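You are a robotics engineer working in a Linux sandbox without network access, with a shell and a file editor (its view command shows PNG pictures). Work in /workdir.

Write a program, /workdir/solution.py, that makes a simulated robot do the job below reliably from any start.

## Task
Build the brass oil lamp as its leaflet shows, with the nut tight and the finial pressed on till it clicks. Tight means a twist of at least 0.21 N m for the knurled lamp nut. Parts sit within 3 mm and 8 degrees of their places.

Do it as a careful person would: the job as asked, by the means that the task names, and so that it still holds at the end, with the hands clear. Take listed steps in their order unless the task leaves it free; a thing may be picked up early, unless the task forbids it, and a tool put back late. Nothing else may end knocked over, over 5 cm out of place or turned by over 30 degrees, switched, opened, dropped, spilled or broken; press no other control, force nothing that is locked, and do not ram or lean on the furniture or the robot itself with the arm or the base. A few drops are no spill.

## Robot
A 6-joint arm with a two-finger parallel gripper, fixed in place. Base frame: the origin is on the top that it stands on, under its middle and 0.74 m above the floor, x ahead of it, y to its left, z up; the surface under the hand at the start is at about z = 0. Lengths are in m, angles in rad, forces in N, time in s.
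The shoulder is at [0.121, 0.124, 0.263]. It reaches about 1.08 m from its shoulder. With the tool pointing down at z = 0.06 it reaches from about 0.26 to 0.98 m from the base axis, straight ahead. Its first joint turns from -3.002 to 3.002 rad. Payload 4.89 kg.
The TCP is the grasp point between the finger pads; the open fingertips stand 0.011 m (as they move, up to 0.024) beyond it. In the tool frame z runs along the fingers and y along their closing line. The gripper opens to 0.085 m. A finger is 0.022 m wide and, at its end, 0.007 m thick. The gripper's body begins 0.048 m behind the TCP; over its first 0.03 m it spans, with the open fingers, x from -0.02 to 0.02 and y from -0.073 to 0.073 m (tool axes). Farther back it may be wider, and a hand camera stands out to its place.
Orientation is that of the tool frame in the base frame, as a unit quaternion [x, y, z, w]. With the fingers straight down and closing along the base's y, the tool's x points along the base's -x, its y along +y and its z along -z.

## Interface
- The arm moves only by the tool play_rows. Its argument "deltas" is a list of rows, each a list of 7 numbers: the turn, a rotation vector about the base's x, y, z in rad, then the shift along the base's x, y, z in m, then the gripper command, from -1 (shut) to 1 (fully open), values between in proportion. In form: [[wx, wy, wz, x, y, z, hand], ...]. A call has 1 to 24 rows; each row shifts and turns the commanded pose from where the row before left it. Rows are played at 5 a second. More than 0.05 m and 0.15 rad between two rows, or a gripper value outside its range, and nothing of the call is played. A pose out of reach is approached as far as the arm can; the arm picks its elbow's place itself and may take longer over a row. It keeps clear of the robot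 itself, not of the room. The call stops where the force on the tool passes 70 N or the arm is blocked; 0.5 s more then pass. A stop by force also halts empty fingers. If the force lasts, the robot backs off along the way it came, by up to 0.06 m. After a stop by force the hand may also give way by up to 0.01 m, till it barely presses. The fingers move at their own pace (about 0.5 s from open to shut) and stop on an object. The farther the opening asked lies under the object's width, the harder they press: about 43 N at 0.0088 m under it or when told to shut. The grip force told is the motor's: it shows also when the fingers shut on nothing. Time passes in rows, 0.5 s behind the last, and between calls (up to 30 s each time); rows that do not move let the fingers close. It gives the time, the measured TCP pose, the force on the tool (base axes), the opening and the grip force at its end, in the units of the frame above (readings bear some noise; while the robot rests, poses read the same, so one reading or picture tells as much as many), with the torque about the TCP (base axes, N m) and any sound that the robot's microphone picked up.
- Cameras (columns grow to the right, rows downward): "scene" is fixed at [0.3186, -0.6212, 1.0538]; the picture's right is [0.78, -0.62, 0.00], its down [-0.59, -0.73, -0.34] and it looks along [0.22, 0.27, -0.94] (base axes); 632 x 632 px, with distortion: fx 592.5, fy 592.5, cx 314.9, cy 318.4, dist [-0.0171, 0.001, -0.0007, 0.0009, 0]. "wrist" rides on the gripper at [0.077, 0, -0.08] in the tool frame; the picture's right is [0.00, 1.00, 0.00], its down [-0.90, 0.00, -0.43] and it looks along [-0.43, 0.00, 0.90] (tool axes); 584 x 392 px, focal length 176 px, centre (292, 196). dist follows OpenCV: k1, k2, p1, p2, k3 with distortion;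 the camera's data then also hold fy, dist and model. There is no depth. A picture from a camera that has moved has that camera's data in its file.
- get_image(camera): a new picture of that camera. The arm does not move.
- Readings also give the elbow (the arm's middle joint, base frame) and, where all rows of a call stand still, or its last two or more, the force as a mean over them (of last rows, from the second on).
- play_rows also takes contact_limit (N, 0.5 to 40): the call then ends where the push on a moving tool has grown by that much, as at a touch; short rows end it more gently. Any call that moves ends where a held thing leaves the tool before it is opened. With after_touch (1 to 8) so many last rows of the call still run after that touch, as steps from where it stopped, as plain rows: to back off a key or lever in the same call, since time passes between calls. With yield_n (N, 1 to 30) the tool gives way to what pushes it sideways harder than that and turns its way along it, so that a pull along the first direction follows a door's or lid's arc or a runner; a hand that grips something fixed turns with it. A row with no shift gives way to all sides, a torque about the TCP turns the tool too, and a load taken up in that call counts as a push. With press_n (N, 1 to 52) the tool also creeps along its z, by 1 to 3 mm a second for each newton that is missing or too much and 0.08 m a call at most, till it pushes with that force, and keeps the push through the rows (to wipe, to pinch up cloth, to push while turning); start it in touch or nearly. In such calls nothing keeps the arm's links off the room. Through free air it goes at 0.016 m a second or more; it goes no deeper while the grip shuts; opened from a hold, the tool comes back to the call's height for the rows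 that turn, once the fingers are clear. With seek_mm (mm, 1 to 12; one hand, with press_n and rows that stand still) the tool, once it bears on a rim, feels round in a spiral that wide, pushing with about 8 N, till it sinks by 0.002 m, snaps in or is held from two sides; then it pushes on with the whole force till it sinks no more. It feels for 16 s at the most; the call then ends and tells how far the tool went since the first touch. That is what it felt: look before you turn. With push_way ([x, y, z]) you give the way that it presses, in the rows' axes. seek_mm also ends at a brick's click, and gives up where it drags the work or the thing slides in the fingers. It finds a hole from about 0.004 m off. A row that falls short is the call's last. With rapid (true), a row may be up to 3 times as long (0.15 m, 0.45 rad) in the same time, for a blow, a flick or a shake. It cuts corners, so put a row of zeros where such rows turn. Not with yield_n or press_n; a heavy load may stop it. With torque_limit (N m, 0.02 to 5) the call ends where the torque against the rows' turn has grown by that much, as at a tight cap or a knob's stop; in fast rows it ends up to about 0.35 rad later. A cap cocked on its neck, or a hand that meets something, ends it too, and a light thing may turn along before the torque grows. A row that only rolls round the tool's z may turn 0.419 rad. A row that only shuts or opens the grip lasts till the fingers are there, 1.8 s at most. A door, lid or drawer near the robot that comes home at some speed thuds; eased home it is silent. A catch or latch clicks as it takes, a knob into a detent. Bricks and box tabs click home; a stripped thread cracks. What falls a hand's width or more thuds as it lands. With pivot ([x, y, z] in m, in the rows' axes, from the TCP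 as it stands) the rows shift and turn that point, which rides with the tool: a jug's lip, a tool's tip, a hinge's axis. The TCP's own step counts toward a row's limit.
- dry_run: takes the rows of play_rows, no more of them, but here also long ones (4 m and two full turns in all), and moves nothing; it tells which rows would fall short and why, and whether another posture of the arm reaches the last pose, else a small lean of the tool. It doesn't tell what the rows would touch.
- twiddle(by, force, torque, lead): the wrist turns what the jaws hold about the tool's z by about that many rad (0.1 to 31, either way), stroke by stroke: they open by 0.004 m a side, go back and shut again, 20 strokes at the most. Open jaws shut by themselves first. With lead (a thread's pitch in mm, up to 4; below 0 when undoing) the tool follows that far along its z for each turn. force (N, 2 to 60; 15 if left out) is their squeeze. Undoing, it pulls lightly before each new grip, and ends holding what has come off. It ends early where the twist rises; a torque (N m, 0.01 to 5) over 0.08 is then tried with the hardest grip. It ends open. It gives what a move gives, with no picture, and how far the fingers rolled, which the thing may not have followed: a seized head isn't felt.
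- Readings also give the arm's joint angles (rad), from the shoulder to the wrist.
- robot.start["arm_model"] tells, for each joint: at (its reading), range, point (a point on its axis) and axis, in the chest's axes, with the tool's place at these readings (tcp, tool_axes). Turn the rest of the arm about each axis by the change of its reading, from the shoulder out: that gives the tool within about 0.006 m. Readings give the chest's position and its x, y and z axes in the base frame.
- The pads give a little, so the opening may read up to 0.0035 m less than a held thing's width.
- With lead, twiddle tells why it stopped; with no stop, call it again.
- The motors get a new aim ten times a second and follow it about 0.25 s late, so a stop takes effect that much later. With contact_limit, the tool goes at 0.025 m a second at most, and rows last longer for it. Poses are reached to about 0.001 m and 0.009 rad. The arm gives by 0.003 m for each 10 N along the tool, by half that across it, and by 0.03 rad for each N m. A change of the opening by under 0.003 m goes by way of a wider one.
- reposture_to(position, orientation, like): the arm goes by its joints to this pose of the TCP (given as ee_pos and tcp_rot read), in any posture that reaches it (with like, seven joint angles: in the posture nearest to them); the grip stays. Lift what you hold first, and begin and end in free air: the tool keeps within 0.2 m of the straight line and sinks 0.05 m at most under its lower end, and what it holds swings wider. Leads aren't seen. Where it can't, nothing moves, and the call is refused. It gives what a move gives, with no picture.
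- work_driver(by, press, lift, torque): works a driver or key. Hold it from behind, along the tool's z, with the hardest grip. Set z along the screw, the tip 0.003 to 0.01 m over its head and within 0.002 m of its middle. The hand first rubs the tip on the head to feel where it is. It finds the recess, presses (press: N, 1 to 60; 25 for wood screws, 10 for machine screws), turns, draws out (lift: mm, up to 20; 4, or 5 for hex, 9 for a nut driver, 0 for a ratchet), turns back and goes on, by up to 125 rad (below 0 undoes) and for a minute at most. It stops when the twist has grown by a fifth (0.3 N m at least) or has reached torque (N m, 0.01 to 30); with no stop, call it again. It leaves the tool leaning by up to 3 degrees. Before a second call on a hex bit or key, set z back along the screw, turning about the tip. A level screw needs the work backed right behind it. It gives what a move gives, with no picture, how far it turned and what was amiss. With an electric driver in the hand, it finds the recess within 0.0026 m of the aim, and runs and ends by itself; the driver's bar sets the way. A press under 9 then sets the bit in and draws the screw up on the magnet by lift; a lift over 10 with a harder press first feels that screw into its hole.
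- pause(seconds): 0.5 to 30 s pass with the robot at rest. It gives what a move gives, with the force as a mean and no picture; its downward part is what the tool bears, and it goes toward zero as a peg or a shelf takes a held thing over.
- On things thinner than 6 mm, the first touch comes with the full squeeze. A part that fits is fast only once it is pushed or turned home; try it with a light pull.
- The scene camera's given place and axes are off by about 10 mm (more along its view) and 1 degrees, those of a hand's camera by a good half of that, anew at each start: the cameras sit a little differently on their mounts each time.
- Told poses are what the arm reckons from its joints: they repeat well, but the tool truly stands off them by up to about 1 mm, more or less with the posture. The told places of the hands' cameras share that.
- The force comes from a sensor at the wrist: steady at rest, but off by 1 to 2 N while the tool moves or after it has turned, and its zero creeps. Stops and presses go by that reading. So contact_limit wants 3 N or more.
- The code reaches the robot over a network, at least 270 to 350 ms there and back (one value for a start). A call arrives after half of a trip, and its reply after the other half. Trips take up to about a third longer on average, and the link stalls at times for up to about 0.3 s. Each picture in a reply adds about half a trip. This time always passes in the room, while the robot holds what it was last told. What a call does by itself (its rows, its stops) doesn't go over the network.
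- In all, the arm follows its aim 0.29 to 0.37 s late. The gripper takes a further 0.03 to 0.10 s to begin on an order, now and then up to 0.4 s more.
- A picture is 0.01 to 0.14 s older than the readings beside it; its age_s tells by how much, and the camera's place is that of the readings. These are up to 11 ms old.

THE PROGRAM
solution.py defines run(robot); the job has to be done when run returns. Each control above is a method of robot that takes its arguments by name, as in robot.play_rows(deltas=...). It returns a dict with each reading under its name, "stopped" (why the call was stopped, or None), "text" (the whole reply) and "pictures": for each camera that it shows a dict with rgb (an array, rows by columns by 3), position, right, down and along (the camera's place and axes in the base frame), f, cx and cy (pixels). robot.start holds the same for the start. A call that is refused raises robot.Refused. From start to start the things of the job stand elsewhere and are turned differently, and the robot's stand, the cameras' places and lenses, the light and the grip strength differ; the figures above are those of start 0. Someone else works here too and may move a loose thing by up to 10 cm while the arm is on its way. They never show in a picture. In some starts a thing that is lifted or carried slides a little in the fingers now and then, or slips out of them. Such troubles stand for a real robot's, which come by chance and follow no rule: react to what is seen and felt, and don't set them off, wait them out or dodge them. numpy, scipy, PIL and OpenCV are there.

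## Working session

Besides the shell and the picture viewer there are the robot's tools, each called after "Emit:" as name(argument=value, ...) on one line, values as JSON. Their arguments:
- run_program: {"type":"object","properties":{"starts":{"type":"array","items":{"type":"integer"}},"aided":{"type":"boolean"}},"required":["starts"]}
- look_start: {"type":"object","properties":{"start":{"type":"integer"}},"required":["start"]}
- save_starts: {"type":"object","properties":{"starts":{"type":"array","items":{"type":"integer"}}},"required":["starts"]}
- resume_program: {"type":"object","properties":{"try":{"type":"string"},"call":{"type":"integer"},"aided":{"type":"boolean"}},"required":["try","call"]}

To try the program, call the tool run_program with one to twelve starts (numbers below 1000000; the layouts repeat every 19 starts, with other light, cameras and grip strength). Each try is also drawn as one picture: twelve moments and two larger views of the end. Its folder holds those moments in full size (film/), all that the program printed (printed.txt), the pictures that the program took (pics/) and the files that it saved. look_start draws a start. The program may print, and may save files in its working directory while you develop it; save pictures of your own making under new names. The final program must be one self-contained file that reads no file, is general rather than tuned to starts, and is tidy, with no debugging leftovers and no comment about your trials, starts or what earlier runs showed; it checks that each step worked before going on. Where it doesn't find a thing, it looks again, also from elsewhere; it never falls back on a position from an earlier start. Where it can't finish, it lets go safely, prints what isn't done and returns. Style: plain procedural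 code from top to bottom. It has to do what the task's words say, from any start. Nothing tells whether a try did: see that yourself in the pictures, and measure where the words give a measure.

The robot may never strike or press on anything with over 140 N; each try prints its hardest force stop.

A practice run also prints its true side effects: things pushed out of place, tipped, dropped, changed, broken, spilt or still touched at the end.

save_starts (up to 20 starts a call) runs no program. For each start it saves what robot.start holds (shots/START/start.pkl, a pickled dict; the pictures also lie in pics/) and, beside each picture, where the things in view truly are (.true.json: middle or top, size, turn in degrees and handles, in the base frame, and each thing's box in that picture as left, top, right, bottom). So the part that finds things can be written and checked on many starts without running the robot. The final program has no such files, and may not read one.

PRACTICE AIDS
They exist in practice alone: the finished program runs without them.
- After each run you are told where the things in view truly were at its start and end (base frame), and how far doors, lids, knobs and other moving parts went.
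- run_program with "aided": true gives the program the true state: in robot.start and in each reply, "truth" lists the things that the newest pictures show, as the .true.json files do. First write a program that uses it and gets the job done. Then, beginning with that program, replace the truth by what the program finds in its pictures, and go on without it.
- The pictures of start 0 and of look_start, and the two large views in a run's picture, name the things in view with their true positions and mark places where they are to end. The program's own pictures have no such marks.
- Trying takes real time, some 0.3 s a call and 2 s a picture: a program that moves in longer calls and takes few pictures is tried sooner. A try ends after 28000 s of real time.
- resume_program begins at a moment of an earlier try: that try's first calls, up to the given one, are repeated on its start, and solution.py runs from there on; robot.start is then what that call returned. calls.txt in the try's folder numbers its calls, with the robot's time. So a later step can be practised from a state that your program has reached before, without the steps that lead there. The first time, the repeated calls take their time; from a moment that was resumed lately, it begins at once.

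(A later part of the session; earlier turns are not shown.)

```bash
cd /workdir && cat src/b_eye.py
```

```text
# ---------------------------------------------------------------- pictures

LIKE_ENOUGH, UNMISTAKABLE, POSE_SEEN, ROD_SEEN = 0.42, 0.6, 0.45, 0.38
COMPASS = bearing(np.linspace(0, 2 * np.pi, 48, endpoint=False))


def ramp(values, low, high):
    return np.clip((values - low) / (high - low), 0, 1)


def project(view, points):
    local = (points - view.position) @ view.axes
    return view.centre + view.focal * local[..., :2] / np.maximum(local[..., 2:], 0.005)


def displaced(view, place, height, offset):
    """The place, on the same level, at which a mark `height` above it shows `offset` pixels away."""
    ray = view.axes @ np.r_[(project(view, place + height * UP) + offset - view.centre) / view.focal, 1]
    return view.position + ray * (place[2] + height - view.position[2]) / ray[2] - height * UP


def sample(image, pixels):
    grid = pixels.reshape(-1, pixels.shape[-2], 2).astype(np.float32)
    values = [cv2.remap(image, grid[first:first + 30000], None, cv2.INTER_LINEAR) for first in range(0, len(grid), 30000)]
    return np.concatenate(values).reshape(pixels.shape[:-1] + image.shape[2:])


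def correct(view, mount):
    """Put the camera where it truly sits: `mount` is its shift and turn from the told place, in its own axes."""
    view.position = view.told_position + view.told_axes @ mount[:3]
    view.axes = view.told_axes @ Rotation.from_rotvec(mount[3:]).as_matrix()


def hide(view, bodies):
    """Mark as unseen the pixels that the hand or one of these convex bodies covers."""
    view.seen = np.ones(view.rgb.shape[:2], np.float32)
    for points in view.hand + bodies:
        ahead = points[(points - view.position) @ view.axes[:, 2] > 0.02]
        if len(ahead) > 2:
            cv2.fillConvexPoly(view.seen, cv2.convexHull(project(view, ahead).round().astype(np.int32)), 0)
    return view


def make_view(s, picture):
    position, tool = tool_pose(s)
    y, z = s.reply["grip_width"] / 2, fingertip(s.reply["grip_width"])
    spare = 0.0 if s.calibrated else 0.008
    finger = [block(np.subtract(low, spare), np.add(high, spare), 1)
              for low, high in (((-0.012, y, -0.048), (0.012, y + 0.009, z)), ((-0.02, y, -0.06), (0.02, y + 0.032, z - 0.036)))]
    hand = finger + [piece * [1, -1, 1] for piece in finger] + [block((-0.02, -0.073, -0.07), (0.02, 0.073, -0.04), 1)]
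    axes = Rotation.from_matrix(np.stack([picture["right"], picture["down"], picture["along"]], 1)).as_matrix()
    rgb = cv2.GaussianBlur(picture["rgb"].astype(np.float32), (0, 0), 0.5)
    view = SimpleNamespace(rgb=rgb, logs=np.log(rgb + 8), told_position=np.array(picture["position"]), told_axes=axes,
                           focal=picture["f"], centre=np.array([picture["cx"], picture["cy"]]) - 0.5,
                           hand=[position + piece @ tool.T for piece in hand], masks={})
    correct(view, s.mount)
    return hide(view, [])


def take_view(s):
    return make_view(s, s.robot.get_image(camera="wrist")["pictures"]["wrist"])


def mask(s, view, tint):
    """How surely each pixel has this tint. Hues are reckoned from the table's wood; glare counts as brass."""
    if tint not in view.masks:
        warm, yellow = (-np.diff(view.logs, axis=2) - s.wood).transpose(2, 0, 1)
        if tint == "brass":
            share = np.maximum(ramp(yellow - warm, 0.08, 0.36) * ramp(warm, -0.6, -0.4), ramp(view.rgb[..., 1], 215, 245))
        elif tint == "red":
            share = ramp(warm - yellow, 0.25, 0.65)
        elif tint == "green":
            share = ramp(yellow - warm, 0.3, 0.8) * ramp(-warm, 0.4, 0.7)
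        else:
            share = ramp(-warm - yellow, 0.65, 1.1)
        view.masks[tint] = share.astype(np.float32)
    return view.masks[tint]


def slide(view, image, pixels, normals, weights, reach, cap):
    """Slide a closed curve over an image to where it answers best; return that shift and the answer.

    The answer is a weighted sum of the image just inside, on and just outside the curve."""
    seen = sample(view.seen, pixels[None])[0] > 0.99
    if seen.mean() < 0.4:
        return np.zeros(2), 0.0
    probes = pixels[seen] + np.array([-1.2, 0, 1.2])[:, None, None] * normals[seen]
    best = np.zeros(2)
    for span, step in ((min(reach, 25), 0.8), (0.8, 0.2), (0.15, 0.05)):
        shifts = best + block((-span, -span, 0), (span, span, 0), step)[:, :2]
        answers = np.clip(np.einsum("j,ijk->ik", weights, sample(image, shifts[:, None, None] + probes)), -cap, cap).mean(1)
        best = shifts[answers.argmax()]
    return best, float(answers.max()) / cap


def outward(pixels):
    """The normals of a closed curve."""
    tangents = np.roll(pixels, 1, 0) - np.roll(pixels, -1, 0)
    normals = unit(tangents[:, ::-1] * [1, -1] + 1e-9)
    return normals * np.sign((normals * (pixels - pixels.mean(0))).sum())


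def pixels_per_metre(view, point):
    return view.focal / max((point - view.position) @ view.axes[:, 2], 0.005)


def match_outline(s, view, name, place, reach):
    """How many pixels from `place` the outline of such a part fits, and how well (0 to 1)."""
    shape = KINDS[name]
    pixels = project(view, place + np.vstack([radius * COMPASS + height * UP for radius, height in shape.outline]))
    normals = COMPASS[:, :2]
    pixels = pixels[(pixels @ normals.T).argmax(0)] + 0.4 * normals
    return slide(view, mask(s, view, shape.tint), pixels, normals, [1, 0, -1], reach * pixels_per_metre(view, place), 1)


def match_mark(view, name, place, reach):
    """How many pixels from `place` the part's sharpest mark, its dark hole or a cup's bright rim, fits, and how well."""
    shape = KINDS[name]
    top = place + shape.height * UP
    radius, weights, cap = (HOLE_RADIUS, [-1, 0, 1], 1.5) if shape.hole else (RIM_RADIUS, [-0.5, 1, -0.5], 0.2)
    pixels = project(view, top + radius * COMPASS)
    light = view.logs.max(2) if shape.hole else np.ascontiguousarray(view.logs[..., 1])
    return slide(view, light, pixels, outward(pixels), weights, reach * pixels_per_metre(view, top), cap)


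def edges(view):
    """The edges in a view as vectors at twice their angle, so that it doesn't matter which side is the brighter."""
    across, down = (cv2.Sobel(view.logs, cv2.CV_32F, *order, scale=1 / 8) for order in ((1, 0), (0, 1)))
    field = ((across + 1j * down) ** 2).sum(2)
    field = field / (abs(field) + 0.01) * cv2.erode(view.seen, np.ones((3, 3)))
    return np.dstack([field.real, field.imag]).astype(np.float32)


def unmoved(pattern, view, reach=14):
    """Whether a pattern of edges shows in this view where it did before."""
    pattern = pattern[reach:-reach, reach:-reach]
    likeness = cv2.matchTemplate(edges(view), pattern, cv2.TM_CCORR) / (pattern ** 2).sum()
    return likeness[reach - 1:reach + 2, reach - 1:reach + 2].max() > max(0.92 * likeness.max(), 0.15)


def has_mark(name):
    return KINDS[name].hole or name == "cup"


def mark_height(name):
    return KINDS[name].height * (1 if has_mark(name) else 0.5)


def sight(s, view, name, place, reach):
    """Match such a part near `place`: its place in this view, how well its outline fits and how well its mark."""
    offset, outline = match_outline(s, view, name, place, reach)
    found = displaced(view, place, KINDS[name].height / 2, offset)
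    offset, mark = match_mark(view, name, found, 0.003) if has_mark(name) else (None, 0.0)
    return displaced(view, found, KINDS[name].height, offset) if mark > MARK_SEEN else found, outline, mark


def adjust(s, parts, calibrate=False):
    """Fit the places of parts to their sightings, each a view and a pixel; the camera's mount too if asked."""
    index = np.array([number for number, part in enumerate(parts) for _ in part.sightings])
    views, pixels = zip(*(sighting for part in parts for sighting in part.sightings))
    marks = np.array([mark_height(part.kind) for part in parts])[index, None] * UP
    rays = (np.array(pixels) - views[0].centre) / views[0].focal
    noise = np.array([0.15 if KINDS[part.kind].hole else 0.4 for part in parts])[index, None] / views[0].focal
    positions, axes = np.array([view.told_position for view in views]), np.array([view.told_axes for view in views])
    start = np.array([part.place for part in parts])

    def misfit(values):
        mount, places = s.mount + values[:6] * calibrate, start + values[6:].reshape(-1, 3)
        local = np.einsum("ni,nij->nj", places[index] + marks - positions, axes) - mount[:3]
        local = local @ Rotation.from_rotvec(mount[3:]).as_matrix()
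        return np.r_[((local[:, :2] / local[:, 2:] - rays) / noise).ravel(), values[:6] / 0.02,
                     ((places - start) / [0.1, 0.1, 0.0006]).ravel()]

    values = least_squares(misfit, np.zeros(6 + start.size), loss="soft_l1", x_scale=0.001, max_nfev=60).x
    s.mount = s.mount + values[:6] * calibrate
    for part, change in zip(parts, values[6:].reshape(-1, 3)):
        part.place = part.place + change * [1, 1, 0]


# ---------------------------------------------------------------- the room

MAT_SIZE = np.array([0.732, 0.294])
LEAFLET_WIDTH, LEAFLET_LENGTH, LEAFLET_LEAN = 0.424, 0.3, np.radians(30)
STAND = ((-0.12, -0.225, 0), (0.165, 0.135, 0.105))


def mosaic(views, images, points):
    """The images at these points, blended in favour of steep views, and whether any view sees each point."""
    total, weights = 0, 0
    for view, image in zip(views, images):
        pixels, steepness = project(view, points), unit(view.position - points)[..., 2]
        weight = (sample(view.seen, pixels) > 0.99) * (steepness > 0.45) * steepness ** 6
        total, weights = total + weight * sample(image, pixels), weights + weight
    return (total / np.maximum(weights, 1e-6)).astype(np.float32), weights > 0


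def find_mat(s, views):
    """Fit the blue mat; keep its middle, its axes (x along it, away from the robot) and the hue of the wood round it."""
    cell = 0.008
    points = block((-1.3, -1.3, 0), (1.3, 1.3, 0), cell)
    points = points.reshape(int(np.sqrt(len(points))), -1, 3)
    plain = [(abs(view.logs @ np.float32([-1, 2, -1])) < 0.25).astype(np.float32) for view in views]
    seen, covered = mosaic(views, plain, points)
    blue = mosaic(views, [share * np.clip(view.logs[..., 2] - view.logs[..., 0], -0.6, 0.3)
                          for view, share in zip(views, plain)], points)[0]
    near = points[len(points) // 2 - 55:len(points) // 2 + 56, len(points) // 2 - 55:len(points) // 2 + 56]
    near = near - near[55, 55]
    best = (0.0, None, None)
    for angle in np.radians(np.arange(0, 180, 1.5)):
        axes = np.array([bearing(angle), bearing(angle + np.pi / 2)])
        outside = (abs(near @ axes.T) - MAT_SIZE / 2).max(2)
        means, shares = [], []
        for band in ((outside < 0) & (outside > -0.05), (outside > 0) & (outside < 0.024)):
            kernel = (band / band.sum()).astype(np.float32)
            shares.append(cv2.filter2D(seen, -1, kernel, borderType=cv2.BORDER_CONSTANT))
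            means.append(cv2.filter2D(blue, -1, kernel, borderType=cv2.BORDER_CONSTANT) / np.maximum(shares[-1], 1e-3))
        contrast = (means[0] - means[1]) * (np.minimum(*shares) > 0.4)
        if contrast.max() > best[0]:
            best = (contrast.max(), points.reshape(-1, 3)[contrast.argmax()], axes[0])
    contrast, middle, along = best
    if contrast < 0.2:
        return False
    along = along * np.sign(along @ (middle - SHOULDER))
    s.mat_middle, s.mat_axes = middle, np.array([along, np.cross(UP, along), UP])
    outside = (abs((points - middle) @ s.mat_axes[:2].T) - MAT_SIZE / 2).max(2)
    border = points[(outside > 0.01) & (outside < 0.08) & covered][:, None]
    s.wood = np.array([np.median(mosaic(views, [view.logs[..., k] - view.logs[..., k + 1] for view in views], border)[0])
                       for k in (0, 1)])
    return True


def find_leaflet(s, views):
    """Fit the leaflet that leans beside the mat; turn the mat's y axis toward it. Returns its foot's middle and axes."""
    edge = block((-LEAFLET_WIDTH / 2, 0, 0), (LEAFLET_WIDTH / 2, 0, 0), 0.04)
    flank = block((LEAFLET_WIDTH / 2, 0, 0.02), (LEAFLET_WIDTH / 2, 0, 0.14), 0.03)
    inner = np.vstack([edge + 0.007 * UP, flank - [0.006, 0, 0], flank * [-1, 1, 1] + [0.006, 0, 0]])
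    outer = np.vstack([edge - 0.009 * UP, flank + [0.008, 0, 0], flank * [-1, 1, 1] - [0.008, 0, 0]])
    best = (-np.inf, None, None, None)
    for side in (1, -1):
        origins = s.mat_middle + block((-0.16, 0.13, 0), (0.16, 0.25, 0), 0.007) * [1, side, 1] @ s.mat_axes
        for turn in np.radians(np.arange(-9, 9.1, 1.5)):
            along, back, _ = Rotation.from_rotvec(turn * UP).apply(s.mat_axes * [[1], [side], [1]])
            up = np.sin(LEAFLET_LEAN) * back + np.cos(LEAFLET_LEAN) * UP
            axes = np.array([along, np.cos(LEAFLET_LEAN) * back - np.sin(LEAFLET_LEAN) * UP, up])
            contrast = 0
            for view in views:
                paper, beside = (project(view, origins[:, None] + points @ axes) for points in (inner, outer))
                step = (sample(view.logs, paper) - sample(view.logs, beside)).min(2)
                contrast = contrast + (np.clip(step, -0.3, 0.7) * sample(view.seen, paper) * sample(view.seen, beside)).sum(1)
            if contrast.max() > best[0]:
                best = (contrast.max(), origins[contrast.argmax()], axes, side)
    s.mat_axes[1] *= best[3]
    return best[1:3]


def furnish(s, views):
    """Set down what the arm must keep off: its stand, the leaflet, the wall behind it, the other kit with its leaflet
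    beyond the mat's near end, and whatever stands in front of the table."""
    origin, axes = find_leaflet(s, [hide(view, []) for view in views])
    half, depth = LEAFLET_WIDTH / 2 + 0.004, LEAFLET_LENGTH * np.sin(LEAFLET_LEAN) + 0.03
    leaning = solid(axes, origin, (-half, -0.012, -1), (half, 1, 1))
    level = np.array([axes[0], unit(axes[1] * [1, 1, 0]), UP])
    behind = solid(level, origin, (-half, -0.02, -1), (half, depth, LEAFLET_LENGTH * np.cos(LEAFLET_LEAN) + 0.012))
    end, edge = MAT_SIZE / 2
    s.solids = [solid(np.eye(3), np.zeros(3), np.subtract(STAND[0], 0.012), np.add(STAND[1], 0.012)),
                (np.vstack([leaning[0][4], behind[0]]), np.r_[leaning[1][4], behind[1]]),
                solid(s.mat_axes, s.mat_middle, (-2, edge + 0.22, -1), (2, 2, 2)),
                solid(s.mat_axes, s.mat_middle, (0, -2, -1), (2, -edge - 0.345, 2)),
                solid(s.mat_axes, s.mat_middle, (-2, -edge - 0.03, -1), (-end - 0.1, 2, 0.06)),
                solid(s.mat_axes, s.mat_middle, (-2, edge + 0.02, -1), (-end - 0.05, 2, 0.28))]
    s.screens = [origin + block((-half - 0.008, 0, -0.008), (half + 0.008, 0, LEAFLET_LENGTH + 0.01), 0.02) @ axes,
                 block(np.add(STAND[0], 0.07 * UP), STAND[1], 0.03)]


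# ---------------------------------------------------------------- finding the parts

def in_other_kit(s, place):
    """How surely this place is among the things of the other kit, which stands beyond the mat's near end."""
    along, across = s.mat_axes[:2] @ (place - s.mat_middle)
    return ramp(-MAT_SIZE[0] / 2 - along, 0.03, 0.06) * (abs(across) < MAT_SIZE[1] / 2 + 0.05)


def find_blobs(s, views):
    """Tinted things on the table, as (tint, place, radius)."""
    cell = 0.002
    xs, ys = np.arange(-0.56, 0.72, cell), np.arange(-0.43, 0.36, cell)
    points = s.mat_middle + xs[None, :, None] * s.mat_axes[0] + ys[:, None, None] * s.mat_axes[1]
    blobs = []
    for tint in ("brass", "red", "green", "blue"):
        share = mosaic(views, [mask(s, view, tint) for view in views], points + 0.012 * UP)[0]
        filled = (cv2.GaussianBlur(share, (0, 0), 1) > 0.45).astype(np.uint8)
        filled = cv2.morphologyEx(filled, cv2.MORPH_CLOSE, cv2.getStructuringElement(cv2.MORPH_ELLIPSE, (7, 7)))
        outlines = cv2.findContours(filled, cv2.RETR_EXTERNAL, cv2.CHAIN_APPROX_NONE)[0]
        depth = cv2.distanceTransform(cv2.drawContours(filled, outlines, -1, 1, -1), cv2.DIST_L2, 5)
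        depth = cv2.GaussianBlur(depth, (0, 0), 0.7)
        while depth.max() * cell > 0.006:
            row, column = np.unravel_index(depth.argmax(), depth.shape)
            blobs.append((tint, points[row, column], depth[row, column] * cell + 0.001))
            cv2.circle(depth, (int(column), int(row)), int(depth[row, column] * 1.15 + 6), 0, -1)
    return blobs


def shows(view, name, place):
    """Whether such a part would be in plain sight in this view."""
    rim = project(view, place + 0.012 * UP + min(KINDS[name].radius, 0.025) * COMPASS)
    return unit(view.position - place)[2] > 0.5 and sample(view.seen, rim[None]).mean() > 0.75


def examine(s, views, name, place, reach):
    """Try such a part near `place`: how well it explains the views, its best place, and the views that show it well."""
    views = sorted((view for view in views if shows(view, name, place)), key=lambda view: np.linalg.norm(view.position - place))[:7]
    if not views:
        return 0.0, place, []
    found, outlines, marks = (np.array(column) for column in zip(*(sight(s, view, name, place, reach) for view in views)))
    scales = np.array([pixels_per_metre(view, place) for view in views])
    scores = outlines + (0.6 * np.minimum(marks, 0.5) if has_mark(name) else 0.15)
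    misses = np.linalg.norm(found[:, None] - found, axis=2) * scales
    agreement = np.exp(-0.5 * (misses / (1.5 if s.calibrated else 6)) ** 2) * scores * scales ** 2
    best = agreement[agreement.sum(1).argmax()]
    clear = (outlines > 0.25) & ((marks > MARK_SEEN) | (not has_mark(name))) & (best > 0.1 * scores * scales ** 2)
    return (best.sum() / (scales ** 2).sum(), np.average(found, 0, np.maximum(best, 1e-9)),
            [(view, project(view, point + mark_height(name) * UP)) for view, point, good in zip(views, found, clear) if good])


def identify(s, views, blobs, names):
    """Share the blobs out among the named parts, taken as standing upright. Returns the parts that found one."""
    trials = {}
    for index, (tint, place, radius) in enumerate(blobs):
        for name in set(names):
            if KINDS[name].tint == tint and abs(radius - KINDS[name].radius) < 0.008 + 0.1 * radius:
                score, found, sightings = examine(s, views, name, place, 0.005 if s.calibrated else 0.012)
                trials[name, index] = SimpleNamespace(kind=name, place=found, sightings=sightings, loose=name != "foot", axis=UP,
                                                      blob=blobs[index], score=score * (1 - in_other_kit(s, place)))
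    scores = np.array([[trials[name, index].score if (name, index) in trials else 0 for index in range(len(blobs))]
                       + [LIKE_ENOUGH] * len(names) for name in names])
    chosen = linear_sum_assignment(scores, maximize=True)[1]
    return [trials[pair] for pair in zip(names, chosen) if pair in trials]


def resting_rings(name, axis):
    """The rings of such a part's outline as it rests at the origin with its axis this way."""
    shape = KINDS[name]
    across = unit(np.cross(axis, [0.36, 0.8, 0.48]))
    circle = COMPASS[:, :1] * across + COMPASS[:, 1:2] * np.cross(axis, across)
    rings = np.array([radius * circle + (height - shape.height / 2) * axis for radius, height in shape.outline])
    return rings - rings[..., 2].min() * UP


def pose_answers(s, view, name, axis, places):
    """For each place: how well a part with this axis fits there, by its outline and the rings on the end that shows."""
    shape, place = KINDS[name], places.mean(0)
    rings = place + resting_rings(name, axis)
    middle = rings.mean((0, 1))
    shifts = (project(view, places - place + middle) - project(view, middle))[:, None]

    def edge_answers(pixels, normals):
        doubled = np.c_[normals[:, 0] ** 2 - normals[:, 1] ** 2, 2 * normals[:, 0] * normals[:, 1]]
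        return (sample(view.edges, shifts + pixels) * doubled).sum(2).mean(1)

    pixels, normals = project(view, rings.reshape(-1, 3)), COMPASS[:, :2]
    pixels = pixels[(pixels @ normals.T).argmax(0)] + 0.4 * normals
    inside, outside = (sample(mask(s, view, shape.tint), shifts + pixels + step * normals) for step in (-1.2, 1.2))
    answers = ((inside - outside) * sample(view.seen, pixels[None])).mean(1) + 0.5 * edge_answers(pixels, normals)
    for ring, facing, holed in ((rings[0], -axis, name != "cup"), (rings[-1], axis, shape.hole)):
        centre = ring.mean(0)
        if unit(view.position - centre) @ facing > 0.3 and np.linalg.norm(ring[0] - centre) > HOLE_RADIUS:
            for circle in [ring] + holed * [centre + HOLE_RADIUS * unit(ring - centre)]:
                pixels = project(view, circle)
                answers += 0.4 * (edge_answers(pixels, outward(pixels)) - 0.2)
    return answers


def match_pose(s, views, name, place):
    """Such a part as it best fits these views near `place`: standing, upside down or on its side."""
    def fit(tilt, turn, places):
        axis = np.sin(tilt) * bearing(turn) + np.cos(tilt) * UP
        answers = np.mean([pose_answers(s, view, name, axis, places) for view in views], 0)
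        return SimpleNamespace(kind=name, place=places[answers.argmax()], axis=axis, tilt=tilt, turn=turn, loose=True,
                               score=answers.max())

    for view in views:
        view.edges = edges(view)
    tilts = [] if name in PINS else np.radians([55, 72, 90] + [120] * (name not in REVERSIBLE))
    poses = [(0.0, 0.0)] + [(np.pi, 0.0)] * (name not in REVERSIBLE) + [(tilt, turn) for tilt in tilts for turn in YAWS[::2]]
    rough = [fit(tilt, turn, place + block((-0.009, -0.009, 0), (0.009, 0.009, 0), 0.001)) for tilt, turn in poses]
    nearby = block((-0.0015, -0.0015, -0.0015), (0.0015, 0.0015, 0), 0.0005)
    fine = [fit(part.tilt + tilt, part.turn + turn, part.place + nearby)
            for part in sorted(rough, key=lambda part: -part.score)[:8]
            for tilt, turn, _ in block((-0.09, -0.09, 0), (0.09, 0.09, 0), 0.09) * (abs(part.axis[2]) < 0.99)]
    part = max(fine, key=lambda part: part.score)
    part.place = part.place * [1, 1, 0]
    return part


def stack_height(s):
    """The height up to which the rod is filled."""
    return max(part.place[2] + KINDS[part.kind].height for part in s.parts if not part.loose and part.kind != "cup")


def rod_answers(s, view, places):
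    """For each place: how well the rod's steel end fits there, grey within and with an edge all round."""
    bare = min(ROD_TOP - stack_height(s), ROD_THREAD)
    rings = np.vstack([radius * COMPASS + (ROD_TOP - depth) * UP
                       for radius, depth in ((0.003, 0), (ROD_RADIUS, 0.002), (ROD_RADIUS, bare))])
    hull = cv2.convexHull(project(view, places.mean(0) + rings).astype(np.float32))[:, 0]
    lengths = np.linalg.norm(hull - np.roll(hull, 1, 0), axis=1).cumsum()
    steps = np.linspace(0, lengths[-1], 60, endpoint=False)
    pixels = np.stack([np.interp(steps, lengths, column, period=lengths[-1]) for column in hull.T], 1)
    normals, tips = outward(pixels), project(view, np.vstack([places, places.mean(0)]) + (ROD_TOP - 0.4 * bare) * UP)
    core, inside, outside = (sample(view.rgb, (tips[:-1] - tips[-1])[:, None] + pixels + step * normals) for step in (-2, -1, 1))
    contrast = np.sqrt(np.linalg.norm(inside - outside, axis=2) / (20 + (inside + outside).mean(2)))
    cool = np.log((core[..., 2] + 8) / (core[..., 0] + 8)) + s.wood.sum()
    return (contrast * ramp(cool, -0.05, 0.15) * ramp(-cool, -0.9, -0.6)).mean(1)


def match_rod(s, views, place, reach):
    """The place near `place` at which the rod fits these views best, and how well it does in each."""
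    for span, step in ((reach, 0.0006), (0.003, 0.0004), (0.0004, 0.0001)):
        places = place + block((-span, -span, 0), (span, span, 0), step)
        answers = np.array([rod_answers(s, view, places) for view in views])
        best = answers.sum(0).argmax()
        place = places[best]
    return place, answers[:, best]


def pin_angle(views, name, place):
    """The bearing of a tier's first pin, and how clearly it stands out. Pins are the spots on their circle that
    remain once the thin engraved lines are closed up."""
    count, radius = PINS[name]
    angles = np.radians(np.arange(0, 360, 0.25))
    spots = 0
    for view in views:
        scale = pixels_per_metre(view, place) * 0.001
        smooth = cv2.morphologyEx(view.logs, cv2.MORPH_CLOSE, np.ones((3, 3), np.uint8))
        detail = np.linalg.norm(cv2.GaussianBlur(smooth, (0, 0), 0.7 * scale) - cv2.GaussianBlur(smooth, (0, 0), 3 * scale), axis=2)
        detail = cv2.GaussianBlur(np.minimum(detail, 0.4), (0, 0), 1.2 * scale)
        pixels = project(view, place + radius * bearing(angles) + np.linspace(PLATE + 0.002, PIN_TOP, 4)[:, None, None] * UP)
        spots = spots + ((sample(detail, pixels) - np.median(sample(detail, pixels))) * sample(view.seen, pixels)).mean(0)
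    spots = spots.reshape(count, -1).mean(0)
    turns = wrap((angles[:len(spots)] - angles[spots.argmax()]) * count) / count
    peak = np.maximum(spots - (spots.max() + np.median(spots)) / 2, 0) * (abs(turns) < 0.006 / radius)
    rival = spots[abs(turns) > 0.009 / radius].max()
    return angles[spots.argmax()] + np.average(turns, weights=peak), 1 - rival / spots.max()
```

```bash
cd /workdir && sed -n 1,330p src/c_job.py
```

```text
# ---------------------------------------------------------------- looking round

CAMERA = np.array([0.077, 0.0, -0.08])
SURVEY = [(-0.25, -0.12, 0.0), (-0.25, 0.12, 1.6), (0.05, 0.0, -1.6), (0.05, -0.2, 1.6), (0.35, -0.17, 0.0),
          (0.3, 0.03, 1.6), (0.42, 0.2, -0.8)]


def facing_robot(point):
    return np.arctan2(*(SHOULDER - point)[1::-1])


def viewing_stances(point, distance, yaws, lean, slant):
    """Stances from which the camera sees the point from this distance, `slant` off the plumb line."""
    leans = np.full(len(yaws), lean)
    camera = point + distance * (np.sin(slant) * bearing(yaws) + np.cos(slant) * UP)
    return np.c_[camera - attitude(yaws, leans) @ CAMERA, yaws, leans]


def look_at(s, point, distance, turn, slant=0.25):
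    """Take a view of a point, as near as the room allows to this distance and this turn from the robot's side."""
    yaws, choices = YAWS[::2], []
    for farther in (0, 0.04, 0.1, 0.2):
        for lean in (0, 0.35, 0.7):
            stances = viewing_stances(point, distance + farther, yaws, lean, slant + 0.6 * lean)
            costs = abs(wrap(yaws - facing_robot(point) - turn)) + 2 * lean + 10 * farther
            costs += 100 * (clearance(s, stances, FULL_OPENING) < 0.02)
            choices.append((costs.min(), stances[costs.argmin()]))
    cost, stance = min(choices, key=lambda choice: choice[0])
    if cost < 100:
        with suppress(NoWay):
            travel(s, stance, FULL_OPENING)
    return take_view(s)


def body(part, spare):
    shape = KINDS[part.kind]
    return part.place + np.vstack([(radius + spare) * COMPASS + (height + spare * (2 * height / shape.height - 1)) * UP
                                   for radius, height in shape.outline])


def screened(s, views):
    """The views with the leaflet, the robot's stand and the lamp blanked out."""
    lamp = [body(part, 0.004) for part in s.parts if not part.loose and s.rod is not None]
    return [hide(view, s.screens + lamp) for view in views]


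def find_table(s):
    """Rise clear of the table, turn to where the scene camera looks, and look round from there for the mat."""
    scene = s.reply["pictures"]["scene"]
    middle = np.array(scene["position"]) - np.array(scene["along"]) * scene["position"][2] / scene["along"][2]
    start = to_polar(present_stance(s))
    shift(s, (0.4 - start[2]) * UP)
    views = []
    for turns in ((0,), (0.5, -0.5), (1, -1)):
        for turn in turns:
            swing = wrap(facing_robot(middle) + np.pi) + turn
            travel(s, from_polar(np.array([[0.47, swing, 0.4, swing + np.pi, 0]]))[0], FULL_OPENING)
            views.append(take_view(s))
        if find_mat(s, views):
            furnish(s, views)
            return
    raise Trouble("the mat with the lamp's parts was not found")


def calibrate(s, views, names):
    """Learn where the camera truly sits from the holes of these parts, as seen from many sides."""
    parts = [part for part in identify(s, views, find_blobs(s, views), names) if part.sightings]
    if len(parts) < 3:
        raise Trouble("too few parts were found")
    adjust(s, parts, calibrate=True)
    s.calibrated = True
    for view in views:
        correct(view, s.mount)


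def survey(s):
    """Look over the whole table for the parts that are still needed, and for the lamp if its place isn't known.
    What is not plainly the same as before gets a closer look."""
    if s.rod is None:
        shift(s, max(0.27 - tool_pose(s)[0][2], 0) * UP)
        s.posts = [Post(*s.mat_middle[:2], 0.42, ROD_TOP + 0.01)]
    scatter = s.random.uniform(-1, 1, (len(SURVEY), 3)) * [0.03, 0.025, 0.4]
    views = [look_at(s, s.mat_middle + (x, y) @ s.mat_axes[:2], 0.36, turn) for x, y, turn in SURVEY + scatter]
    if not s.calibrated:
        calibrate(s, screened(s, views), [name for name in s.needed if name in PINS or KINDS[name].tint != "brass"])
        find_mat(s, [hide(view, []) for view in views])
        furnish(s, views)
    others = sort_out(s, views, None if s.untouched else s.parts)
    if s.untouched:
        others = sort_out(s, views + close_calibration(s, views), None)
        s.untouched = False
    for tint, place, radius in sorted(others, key=lambda blob: in_other_kit(s, blob[1]) - blob[2])[:6]:
        if in_other_kit(s, place) < 1 and any(KINDS[name].tint == tint for name in missing(s)):
            inspect(s, tint, place, radius)


def missing(s):
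    return list(Counter(s.needed) - Counter(part.kind for part in s.parts if part.loose))


def sort_out(s, views, known):
    """Keep the parts that stand in these views where they were known to, or else those that are unmistakable.
    Returns the other blobs."""
    blobs = find_blobs(s, screened(s, views))
    parts = identify(s, views, blobs, s.needed + ["foot"] * (s.rod is None))
    if s.rod is None:
        feet = [part.blob for part in parts if not part.loose] or [
            blob for blob in blobs if blob[2] > 0.035 and not in_other_kit(s, blob[1])
            and not any(blob is part.blob for part in parts)]
        if not feet:
            raise Trouble("the lamp's foot was not found")
        move_lamp(s, feet[0][1])
    parts = [part for part in parts if part.loose and (part.score > UNMISTAKABLE if known is None else any(
        old.kind == part.kind and upright(old) and np.linalg.norm(old.place - part.place) < 0.005 for old in known))]
    s.parts = [part for part in s.parts if not part.loose] + parts
    others = [blob for blob in blobs if np.linalg.norm(blob[1] - s.rod) > KINDS["foot"].radius
              and not any(blob is part.blob for part in parts)]
    s.posts = [Post(*place[:2], radius + 0.004, 0.05) for _, place, radius in others]
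    return others


def inspect(s, tint, place, radius):
    """Look at a thing from close by and from all round, and note it down if it is one of the lamp's parts."""
    if any(np.linalg.norm(part.place - place) < post(part).radius for part in s.parts if part.loose):
        return
    views = screened(s, [look_at(s, place + 0.012 * UP, 0.13 + radius, turn, slant)
                         for turn, slant in ((0, 0.1), (-2.3, 0.8), (-0.8, 0.8), (0.8, 0.8), (2.3, 0.8))])
    near = [blob[1] for blob in find_blobs(s, views) if blob[0] == tint and np.linalg.norm(blob[1] - place) < 0.012]
    fits = [match_pose(s, views, name, near[0] if near else place) for name in set(s.needed)
            if KINDS[name].tint == tint and (name in PINS) == (radius > 0.032)]
    part = max(fits, key=lambda part: part.score, default=None)
    if part and part.score > POSE_SEEN:
        s.parts.append(part)
        s.posts = [thing for thing in s.posts if np.linalg.norm(part.place[:2] - thing[:2]) > post(part).radius]


def close_calibration(s, views):
    """Refine the camera's mount by going round the part with a hole that lies most open. Returns the new views."""
    holed = [part for part in s.parts if part.loose and KINDS[part.kind].hole]
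    turns = np.array([-2.2, -1.1, 0, 1.1, 2.2])
    part = max(holed, key=lambda part: np.minimum(clearance(s, viewing_stances(
        part.place, 0.16, facing_robot(part.place) + turns, 0, 0.4), FULL_OPENING), 0.025).sum())
    close = [look_at(s, part.place, 0.16, turn, slant) for turn, slant in zip(turns, (0.4, 0.1, 0.6, 0.1, 0.4))]
    calibrate(s, screened(s, views + close), [part.kind for part in holed])
    return close


def move_lamp(s, place):
    """Note where the lamp stands."""
    s.rod = place * [1, 1, 0]
    if all(part.loose for part in s.parts):
        s.parts.insert(0, SimpleNamespace(kind="foot", place=s.rod, axis=UP, loose=False))
    change = s.rod - s.parts[0].place
    for part in s.parts:
        if not part.loose:
            part.place = part.place + change


def measure_rod(s):
    """Measure the rod's end from three sides, searching the table if it isn't there. Returns the views."""
    for attempt in range(3):
        views = [look_at(s, s.rod + ROD_TOP * UP, 0.135, turn + 0.5 * attempt, 0.65) for turn in (-2, -0.3, 1.6)]
        place, answers = match_rod(s, views, s.rod, 0.02)
        if np.median(answers) > ROD_SEEN and answers[-1] > 0.6 * ROD_SEEN:
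            move_lamp(s, place)
            return views
        s.rod = None
        survey(s)
    raise Trouble("the lamp's rod was not found")


def measure_pins(s, tier):
    """Learn how a tier is turned from the pins that are still bare."""
    cups = [part for part in s.parts if part.kind == "cup" and not part.loose and part.place[2] > tier.place[2]]
    for _ in range(3):
        views = [hide(view, [body(cup, 0.004) for cup in cups]) for view in measure_rod(s)]
        tier.angle, clearness = pin_angle(views, tier.kind, tier.place)
        if clearness > 0.3:
            return
    raise Trouble(f"the pins of the {tier.kind} were not found")


def bare_pins(s, tier):
    count, radius = PINS[tier.kind]
    pins = tier.place + PLATE * UP + radius * bearing(tier.angle + 2 * np.pi * np.arange(count) / count)
    return [pin for pin in pins if not any(part.kind == "cup" and np.linalg.norm(part.place - pin) < 0.02 for part in s.parts)]


# ---------------------------------------------------------------- taking and putting down

def merit(gap, lean):
    return min(gap, 0.005) + 0.1 * min(gap, 0.02) - 0.002 * lean


def plan(s, part, seats, entry, leans):
    """The room, stance for taking, stance for setting and seat of the best way to bring the part to one of the seats."""
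    width = KINDS[part.kind].width
    takes = best_holds(s, part, part.place, width + 0.016, [0.03, 0.08], leans)
    ways = [(min(take[0], put[0]), take[1], put[1], seat) for seat in seats
            for take, put in zip(takes, best_holds(s, part, seat, width + 0.008, [0.02, 0.05, entry + 0.035], leans))]
    return max(ways, key=lambda way: merit(way[0], way[1][4]))


def open_places(s, part):
    """The three places in the middle of the table that are farthest from all other things."""
    places = s.mat_middle + block((-0.2, -0.28, 0), (0.2, 0.04, 0), 0.02) @ s.mat_axes
    things = [post(other) for other in s.parts if other is not part] + s.posts + [Post(*s.rod[:2], 0.11, ROD_TOP)]
    room = np.min([np.linalg.norm(places[:, :2] - thing[:2], axis=1) - thing.radius for thing in things], 0)
    chosen = []
    for _ in range(3):
        chosen.append(places[room.argmax()])
        room[np.linalg.norm(places - chosen[-1], axis=1) < 0.08] = -1
    return chosen


def locate(s, part, hold):
    """Measure a part from two heights with the hand turned as it will hold it. Returns the stance for holding it."""
    shape = KINDS[part.kind]
    steep = viewing_stances(part.place + shape.height * UP, 0.17, hold[3:4], hold[4], max(0.3, hold[4] - 0.12))
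    free = clearance(s, steep, shape.width + 0.016)[0] > 0.01
    travel(s, steep[0] if free else raised(hold, 0.08), shape.width + 0.016)
    views = screened(s, [take_view(s)])
    known = [post(other) for other in s.parts] + s.posts
    for _, place, size in find_blobs(s, views):
        strange = all(np.linalg.norm(place[:2] - thing[:2]) > thing.radius + 0.012 for thing in known)
        if strange and size > 0.009 and np.linalg.norm(place - part.place) < 0.08:
            s.posts.append(Post(*place[:2], size, 0.034))
            raise Trouble(f"something has been moved near the {part.kind}")
    for second in (False, True):
        score, place, part.sightings = examine(s, [hide(view, []) for view in views], part.kind, part.place, 0.003 if second else 0.012)
        if (score < LIKE_ENOUGH or (shape.hole and not part.sightings)
                or match_outline(s, views[-1], part.kind, place, 0.002)[1] < 0.3):
            raise Trouble(f"the {part.kind} is not where it was")
        part.place = place
        if part.sightings:
            adjust(s, [part])
        hold = holding_stances(part.kind, part.place, hold[3:4], hold[4])[0]
        if not second:
            travel(s, raised(hold, 0.045))
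            views.append(take_view(s))
    return hold


def offset_in_view(s, view, name, place):
    """How many pixels off its supposed place a part between the fingers shows; None where that can't be made out."""
    offset, answer = match_mark(view, name, place, 0.008) if has_mark(name) else (None, 0.0)
    if answer > MARK_SEEN:
        return offset
    offset, answer = match_outline(s, view, name, place, 0.008)
    return offset if answer > 0.25 else None


def squeeze(s, part, leeway=0.0055):
    width = KINDS[part.kind].width
    set_fingers(s, width + 0.003)
    set_fingers(s, 0)
    if abs(s.reply["grip_width"] - width + 0.001) > leeway or s.reply["grip_width"] < 0.01:
        raise Trouble(f"the fingers did not close on the {part.kind}")


def reach_down(s, part, hold):
    if not shift(s, hold[:3] - tool_pose(s)[0], contact_limit=6):
        raise Trouble(f"the fingers met something at the {part.kind}")


def lift(s, part, hold, view, way_out=UP):
    """Note where the part is in the hand and how it looks there, and lift it."""
    position, axes = tool_pose(s)
    rings = resting_rings(part.kind, part.axis)
    face = np.vstack([rings[0].mean(0) + share * (rings[0] - rings[0].mean(0))
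                      for share in np.arange(0, 1, 0.006 / KINDS[part.kind].radius)])
    s.held, s.taken_at, s.width = part, hold, s.reply["grip_width"]
    s.grip = axes.T @ (part.place - position) * [1, 0, 1]
    s.load = s.grip + np.vstack([rings[:, ::2].reshape(-1, 3), face]) @ axes
    middle = rings.mean((0, 1))
    outline = part.place + middle + (rings.reshape(-1, 3) - middle) * (1 + 0.002 / KINDS[part.kind].radius)
    s.pattern = edges(view) * (1 - hide(view, [outline]).seen[..., None])
    shift(s, 0.08 * way_out)
    feel_grip(s)


def pick(s, part, hold):
    """Take an upright part. The first squeeze may roll it a little: a hand that leans far can't see by how much, so
    it lets go, measures again and takes the part anew."""
    leaning = hold[4] > np.radians(20)
    for last in (False, True):
        hold = locate(s, part, hold)
        reach_down(s, part, hold)
        before = None if leaning else offset_in_view(s, take_view(s), part.kind, part.place)
        squeeze(s, part)
        if last or not leaning:
            view = take_view(s)
            after = offset_in_view(s, view, part.kind, part.place)
            if before is not None and after is not None and np.linalg.norm(after - before) < 5:
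                part.place = displaced(view, part.place, mark_height(part.kind), after - before)
                break
            if last:
                break
        set_fingers(s, KINDS[part.kind].width + 0.016)
        shift(s, 0.06 * UP)
    lift(s, part, hold, view)


def feel_grip(s):
    if s.reply["grip_width"] < s.width - 0.006:
        raise Trouble(f"the {s.held.kind} has slipped out of the fingers")


def check_grip(s):
    """Make sure that the part still is in the hand as it was taken."""
    feel_grip(s)
    if not unmoved(s.pattern, take_view(s)):
        raise Trouble(f"the {s.held.kind} has slid in the fingers")


def stance_for(s, place, like):
    """The stance, turned like the given one, in which the held part is at this place."""
    return np.r_[place - attitude(like[3], like[4]) @ s.grip, like[3:]]


def let_go(s, place, rise):
    set_fingers(s, max(KINDS[s.held.kind].width, s.width) + 0.008)
    s.held.place = place
    s.held = s.load = None
    shift(s, rise * UP)


def put_down(s, place, goal):
```

```bash
cd /workdir && sed -n 330,650p src/c_job.py
```

```text
def put_down(s, place, goal):
    """Set the held part on the table."""
    travel(s, raised(goal, 0.06))
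    shift(s, -0.063 * UP, step=0.005, contact_limit=4)
    let_go(s, place, 0.08)


def forget(s, part):
    """Strike a part off the list of those whose place is known, but keep clear of where it was."""
    s.posts.append(post(part))
    s.parts = [other for other in s.parts if other is not part]


def back_off(s):
    """After a mishap: draw the hand up and away, and put what it still holds back where it came from."""
    holding = s.held is not None and s.reply["grip_width"] > 0.012
    if not holding:
        s.held = s.load = None
        set_fingers(s, min(s.reply["grip_width"] + 0.012, FULL_OPENING))
    position = tool_pose(s)[0]
    at_lamp = s.rod is not None and np.linalg.norm((position - s.rod)[:2]) < 0.1
    with suppress(NoWay):
        shift(s, max((ROD_TOP + 0.07 if at_lamp else 0.12) - position[2], 0) * UP, contact_limit=10)
    if holding:
        put_down(s, s.held.place, stance_for(s, s.held.place, s.taken_at))
    return holding


def setting_stances(part, take, place, lean):
    """Stances, one for each yaw, that set a part taken in this stance onto the table at `place` with this lean."""
    rings = resting_rings(part.kind, part.axis)
    in_hand = (part.place + rings.reshape(-1, 3) - take[:3]) @ attitude(take[3], take[4])
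    axes = attitude(YAWS, np.full(len(YAWS), lean))
    lowest = min((in_hand @ axes[0, 2]).min(), (hand_points(KINDS[part.kind].width)[0] @ axes[0, 2]).min() - 0.005)
    return np.c_[(place - axes @ in_hand.mean(0))[:, :2], np.full(len(YAWS), -lowest), YAWS, np.full(len(YAWS), lean)]


def room_at(s, stances, ways_out, opening, part):
    """The room in each stance and on the way out from there."""
    rooms = clearance(s, stances, opening, part)
    for distance in (0.02, 0.04, 0.06):
        free = rooms > TIGHTEST
        rooms[free] = np.minimum(rooms[free], clearance(s, moved(stances, distance * ways_out)[free], opening, part))
    return rooms


def pinches(s, part, opening):
    """Ways to take a part however it lies, the best first: the stance, the way out, and the swing about the fingers'
    closing line that brings the part upright, as far as that goes."""
    shape, ways = KINDS[part.kind], []
    tilt, yaws = np.arccos(part.axis[2]), np.arctan2(part.axis[1], part.axis[0]) + YAWS
    waist = resting_rings(part.kind, part.axis)[0].mean(0) + shape.waist * part.axis
    waist[2] = max(waist[2], 0.007)
    depth = waist[2] - shape.tips if upright(part) else min(waist[2] - 0.003, 0.012)
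    askew = 0.5 * np.sin(tilt) * (abs(np.sin(YAWS)) + abs(np.sin(2 * YAWS)))
    for lean in np.arange(*SWING, 0.1):
        takes = pinching_stances(part.place + waist, shape.width, depth, yaws, lean)
        for ways_out in (np.tile(UP, (len(yaws), 1)), -attitude(yaws, takes[:, 4])[..., 2]):
            rooms = room_at(s, takes, ways_out, opening, part)
            for k in np.flatnonzero(rooms > TIGHTEST):
                swing = min(tilt, 1.85) * np.sign(np.cos(YAWS[k])) * (askew[k] < 0.01)
                for swing in {0, swing * (SWING[0] <= lean - swing <= SWING[1])}:
                    worth = 500 * min(rooms[k], 0.005) + abs(swing) - 0.3 * abs(2 * lean - swing) - askew[k]
                    ways.append((worth + s.random.uniform(0, 0.1), takes[k], ways_out[k], swing))
    return [way[1:] for way in sorted(ways, key=lambda way: -way[0])]


def set_out(s, part):
    """Take a part that has fallen over or has no room round it, and set it down in the open, upright if that can be."""
    shape, places = KINDS[part.kind], open_places(s, part)
    opening = shape.width + 0.01 if upright(part) else np.hypot(shape.width, 0.8 * shape.height) + 0.01
    for take, way_out, swing in pinches(s, part, opening)[:100]:
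        puts = np.vstack([setting_stances(part, take, place, take[4] - swing) for place in places])
        rooms = np.minimum(room_at(s, puts, UP, opening, part), 0.02) - 0.0005 * abs(posture(puts)[1] - s.roll)
        if rooms.max() > 0.002:
            break
    else:
        raise Trouble(f"there is no room to take the {part.kind}")
    travel(s, moved(take, 0.06 * way_out), opening)
    try:
        reach_down(s, part, take)
        squeeze(s, part, 0.016)
    except Trouble:
        set_fingers(s, opening)
        shift(s, 0.06 * way_out)
        raise
    lift(s, part, take, take_view(s), way_out)
    put_down(s, places[rooms.argmax() // len(YAWS)], puts[rooms.argmax()])


def choose_way(s, name, seats, entry, leans):
    """Plan for the upright part of this kind that stands farthest away. One that can't be taken as it is gets set out."""
    for _ in range(5):
        parts = [part for part in s.parts if part.loose and part.kind == name]
        if not parts:
            raise Trouble(f"no {name} was found")
        s.chosen = max(parts, key=lambda part: 10 * upright(part) + np.linalg.norm(part.place - SHOULDER))
        if upright(s.chosen):
            room, take, put, seat = plan(s, s.chosen, seats, entry, leans)
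            if room > 0.001:
                return take, put, seat
        elif name in PINS:
            raise Trouble(f"the {name} lies upside down")
        set_out(s, s.chosen)
        forget(s, s.chosen)
        s.chosen = None
        survey(s)
    raise Trouble(f"the {name} can't be taken upright")


# ---------------------------------------------------------------- setting parts on the lamp

THREAD_START, THREAD_PITCH = 0.183, 1.25
TIGHT_TWIST, FULL_TWIST = 0.22, 0.3
FINIAL_SEAT = 0.191


def resting_force(s):
    play(s, [np.zeros(6)] * 3)
    return np.array(s.reply.get("mean force", s.reply["wrist_force"]))


def push_down(s, height, limit, aside=(0, 0)):
    """Go down to this height of the TCP, slowly at the end, unless something resists; tell whether it did."""
    way = np.r_[aside, height - tool_pose(s)[0][2]]
    slow = min(abs(way[2]), 0.016) / max(abs(way[2]), 1e-6)
    fast_rows, slow_rows = int((1 - slow) * abs(way[2]) / 0.01 + 0.99), int(slow * abs(way[2]) / 0.002) + 1
    rows = [np.r_[0, 0, 0, (1 - slow) * way / max(fast_rows, 1)]] * fast_rows + [np.r_[0, 0, 0, slow * way / slow_rows]] * slow_rows
    resisted = not play(s, rows, contact_limit=limit)
    s.heard += str(s.reply.get("heard") or "")
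    feel_grip(s)
    return resisted


def thread(s, goal, entry):
    """Get the held part onto a rod or pin whose top is `entry` above its goal. Where it bears on that top, the side
    force tells which way to correct. Returns the force with the part hanging free."""
    aim = goal.copy()
    push_down(s, goal[2] + entry + 0.014, 6)
    for attempt in range(8):
        settle(s, raised(aim, entry + 0.004))
        free = resting_force(s)
        check_grip(s)
        for limit in (4, 6):
            push_down(s, goal[2] + max(entry - 0.01, -0.004), limit)
            if tool_pose(s)[0][2] < goal[2] + entry - 0.0055 or "snap" in s.heard:
                return free
        bearing_force = resting_force(s)
        shift(s, 0.007 * UP)
        side = (bearing_force - resting_force(s))[:2]
        if np.linalg.norm(side) > 1 and attempt < 4:
            aim[:2] += 0.0012 * unit(side)
        else:
            aim[:2] = goal[:2] + 0.002 * bearing(2.4 * attempt)[:2]
    raise Trouble(f"the {s.held.kind} does not go on")


def lower(s, goal, free, onto_seat=True):
    """Slide a threaded part down to its goal, giving way to side forces, and feel that it sits there."""
    for limit in (4, 5, 6, 8, 10):
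        side = (resting_force(s) - free)[:2]
        resisted = push_down(s, goal[2] - 0.004 * onto_seat, limit, np.clip(0.00015 * side, -0.001, 0.001))
        if onto_seat and not resisted:
            raise Trouble(f"the {s.held.kind} finds no seat")
        if tool_pose(s)[0][2] < goal[2] + 0.0025:
            return
    raise Trouble(f"the {s.held.kind} does not go down to its seat")


def bring(s, name, seats, entry, leans=LEANS):
    """Take such a part and hold it above the one of the seats that suits best. Returns that seat and its stance."""
    take, put, seat = choose_way(s, name, seats, entry, leans)
    pick(s, s.chosen, take)
    goal = stance_for(s, seat, put)
    travel(s, raised(goal, entry + 0.03))
    s.heard = ""
    return seat, goal


def leave(s, seat, entry):
    """Let go of the part on the lamp and draw the hand up."""
    part = s.held
    part.loose = False
    s.parts = [other for other in s.parts if other is not part] + [part]
    s.needed.remove(part.kind)
    let_go(s, seat, max(entry + 0.02, 0.05))
    return part


def stack(s, name):
    """Slide a part down the rod onto the parts below it."""
    top = max((part for part in s.parts if not part.loose and part.kind != "cup"), key=lambda part: part.place[2])
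    seat = top.place + KINDS[top.kind].height * UP
    # Between the small tier's cups there is no room for the fingers: the bead slides the last bit by itself.
    short = 0.014 * (top.kind == "small tier")
    entry = ROD_TOP - seat[2] - short
    goal = bring(s, name, [seat + short * UP], entry)[1]
    lower(s, goal, thread(s, goal, entry), onto_seat=not short)
    leave(s, seat, entry)


def set_cup(s, tier):
    """Set a cup on a bare pin of the tier and see that it stands there."""
    if not hasattr(tier, "angle"):
        measure_pins(s, tier)
    entry = PIN_TOP - PLATE
    seat, goal = bring(s, "cup", bare_pins(s, tier), entry)
    free = thread(s, goal, entry)
    if tool_pose(s)[0][2] > goal[2] + 0.001:
        lower(s, goal, free, onto_seat=False)
    cup = leave(s, seat, entry)
    for again in (False, True):
        view = look_at(s, seat + KINDS["cup"].height * UP, 0.2, 0.8) if again else take_view(s)
        offset, answer = match_mark(view, "cup", seat, 0.004)
        if answer > MARK_SEEN:
            return
    forget(s, cup)
    s.needed.append("cup")
    raise Trouble("the cup does not stand on its pin")


def screw_nut(s):
    """Set the nut on the thread and run it down until the twist says that it is tight."""
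    entry = ROD_TOP - THREAD_START
    seat, goal = bring(s, "nut", [s.rod + THREAD_START * UP], entry, LEANS[:1])
    lower(s, goal, thread(s, goal, entry))
    twist = 0
    for _ in range(6):
        s.reply = s.robot.twiddle(by=12.6, force=15, lead=THREAD_PITCH, torque=FULL_TWIST)
        s.command, why = s.reply["grip_width"], s.reply["stopped"] or ""
        slipping = re.search(r"about ([\d.]+) N m", why)
        twist = FULL_TWIST if "torque asked for" in why else max(twist, float(slipping[1]) if slipping else 0)
        if twist > 0.9 * FULL_TWIST:
            break
    sunk = goal[2] - tool_pose(s)[0][2]
    leave(s, seat - sunk * UP, entry)
    if twist < TIGHT_TWIST or sunk < 0.004:
        raise Trouble("the nut did not run down and tighten")


def press_finial(s):
    """Press the finial onto the end of the rod until it clicks."""
    entry = ROD_TOP - FINIAL_SEAT
    seat, goal = bring(s, "finial", [s.rod + FINIAL_SEAT * UP], entry)
    thread(s, goal, entry)
    for limit in (8, 14, 22):
        push_down(s, goal[2] - 0.008, limit)
        if "snap" in s.heard:
            leave(s, seat, entry)
            return
    raise Trouble("the finial did not click")


# ---------------------------------------------------------------- the job

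ORDER = (["collar", "large baluster", "large tier"] + ["cup"] * 6 + ["red bead", "small baluster", "small tier"]
         + ["cup"] * 4 + ["green bead", "blue disc", "nut", "finial"])


def recover(s, tier, mishap):
    """Clear the hand, and look again at whatever the mishap may have changed."""
    put_back = back_off(s)
    if not put_back:
        if s.chosen is not None:
            forget(s, s.chosen)
            s.chosen = None
        survey(s)
    if put_back and "slid" in mishap:
        return
    measure_pins(s, tier) if tier else measure_rod(s)


def add_part(s, name):
    """Do one step of the leaflet; after a mishap, look again and start the step anew."""
    count, mishap, s.roll = len(s.needed), None, 0
    tier = [part for part in s.parts if part.kind in PINS and not part.loose][-1] if name == "cup" else None
    for _ in range(12):
        try:
            if mishap or s.rod is None:
                recover(s, tier, mishap)
            s.chosen = None
            if name == "cup":
                set_cup(s, tier)
            elif name == "nut":
                screw_nut(s)
            elif name == "finial":
                press_finial(s)
            else:
                stack(s, name)
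            return
        except Trouble as trouble:
            mishap, s.roll = str(trouble), s.random.uniform(-2, 2)
            print(f"{name}: {mishap}")
            if len(s.needed) < count:
                break
    raise Trouble(mishap)


def run(robot):
    s = SimpleNamespace(robot=robot, reply=robot.start, command=FULL_OPENING, random=np.random.default_rng(0), roll=0,
                        mount=np.zeros(6), calibrated=False, untouched=True, needed=list(ORDER), parts=[], posts=[],
                        solids=[], screens=[], rod=None, chosen=None, held=None, load=None)
    done = 0
    try:
        find_table(s)
        for name in ORDER:
            add_part(s, name)
            done += 1
        travel(s, raised(present_stance(s), 0.06))
        print("The lamp is built.")
    except (Trouble, robot.Refused) as trouble:
        print(f"Stopped: {trouble}. Not done: {', '.join(ORDER[done:])}.")
        try:
            back_off(s)
        except (Trouble, robot.Refused) as further:
            print(f"The hand could not be cleared: {further}.")
```

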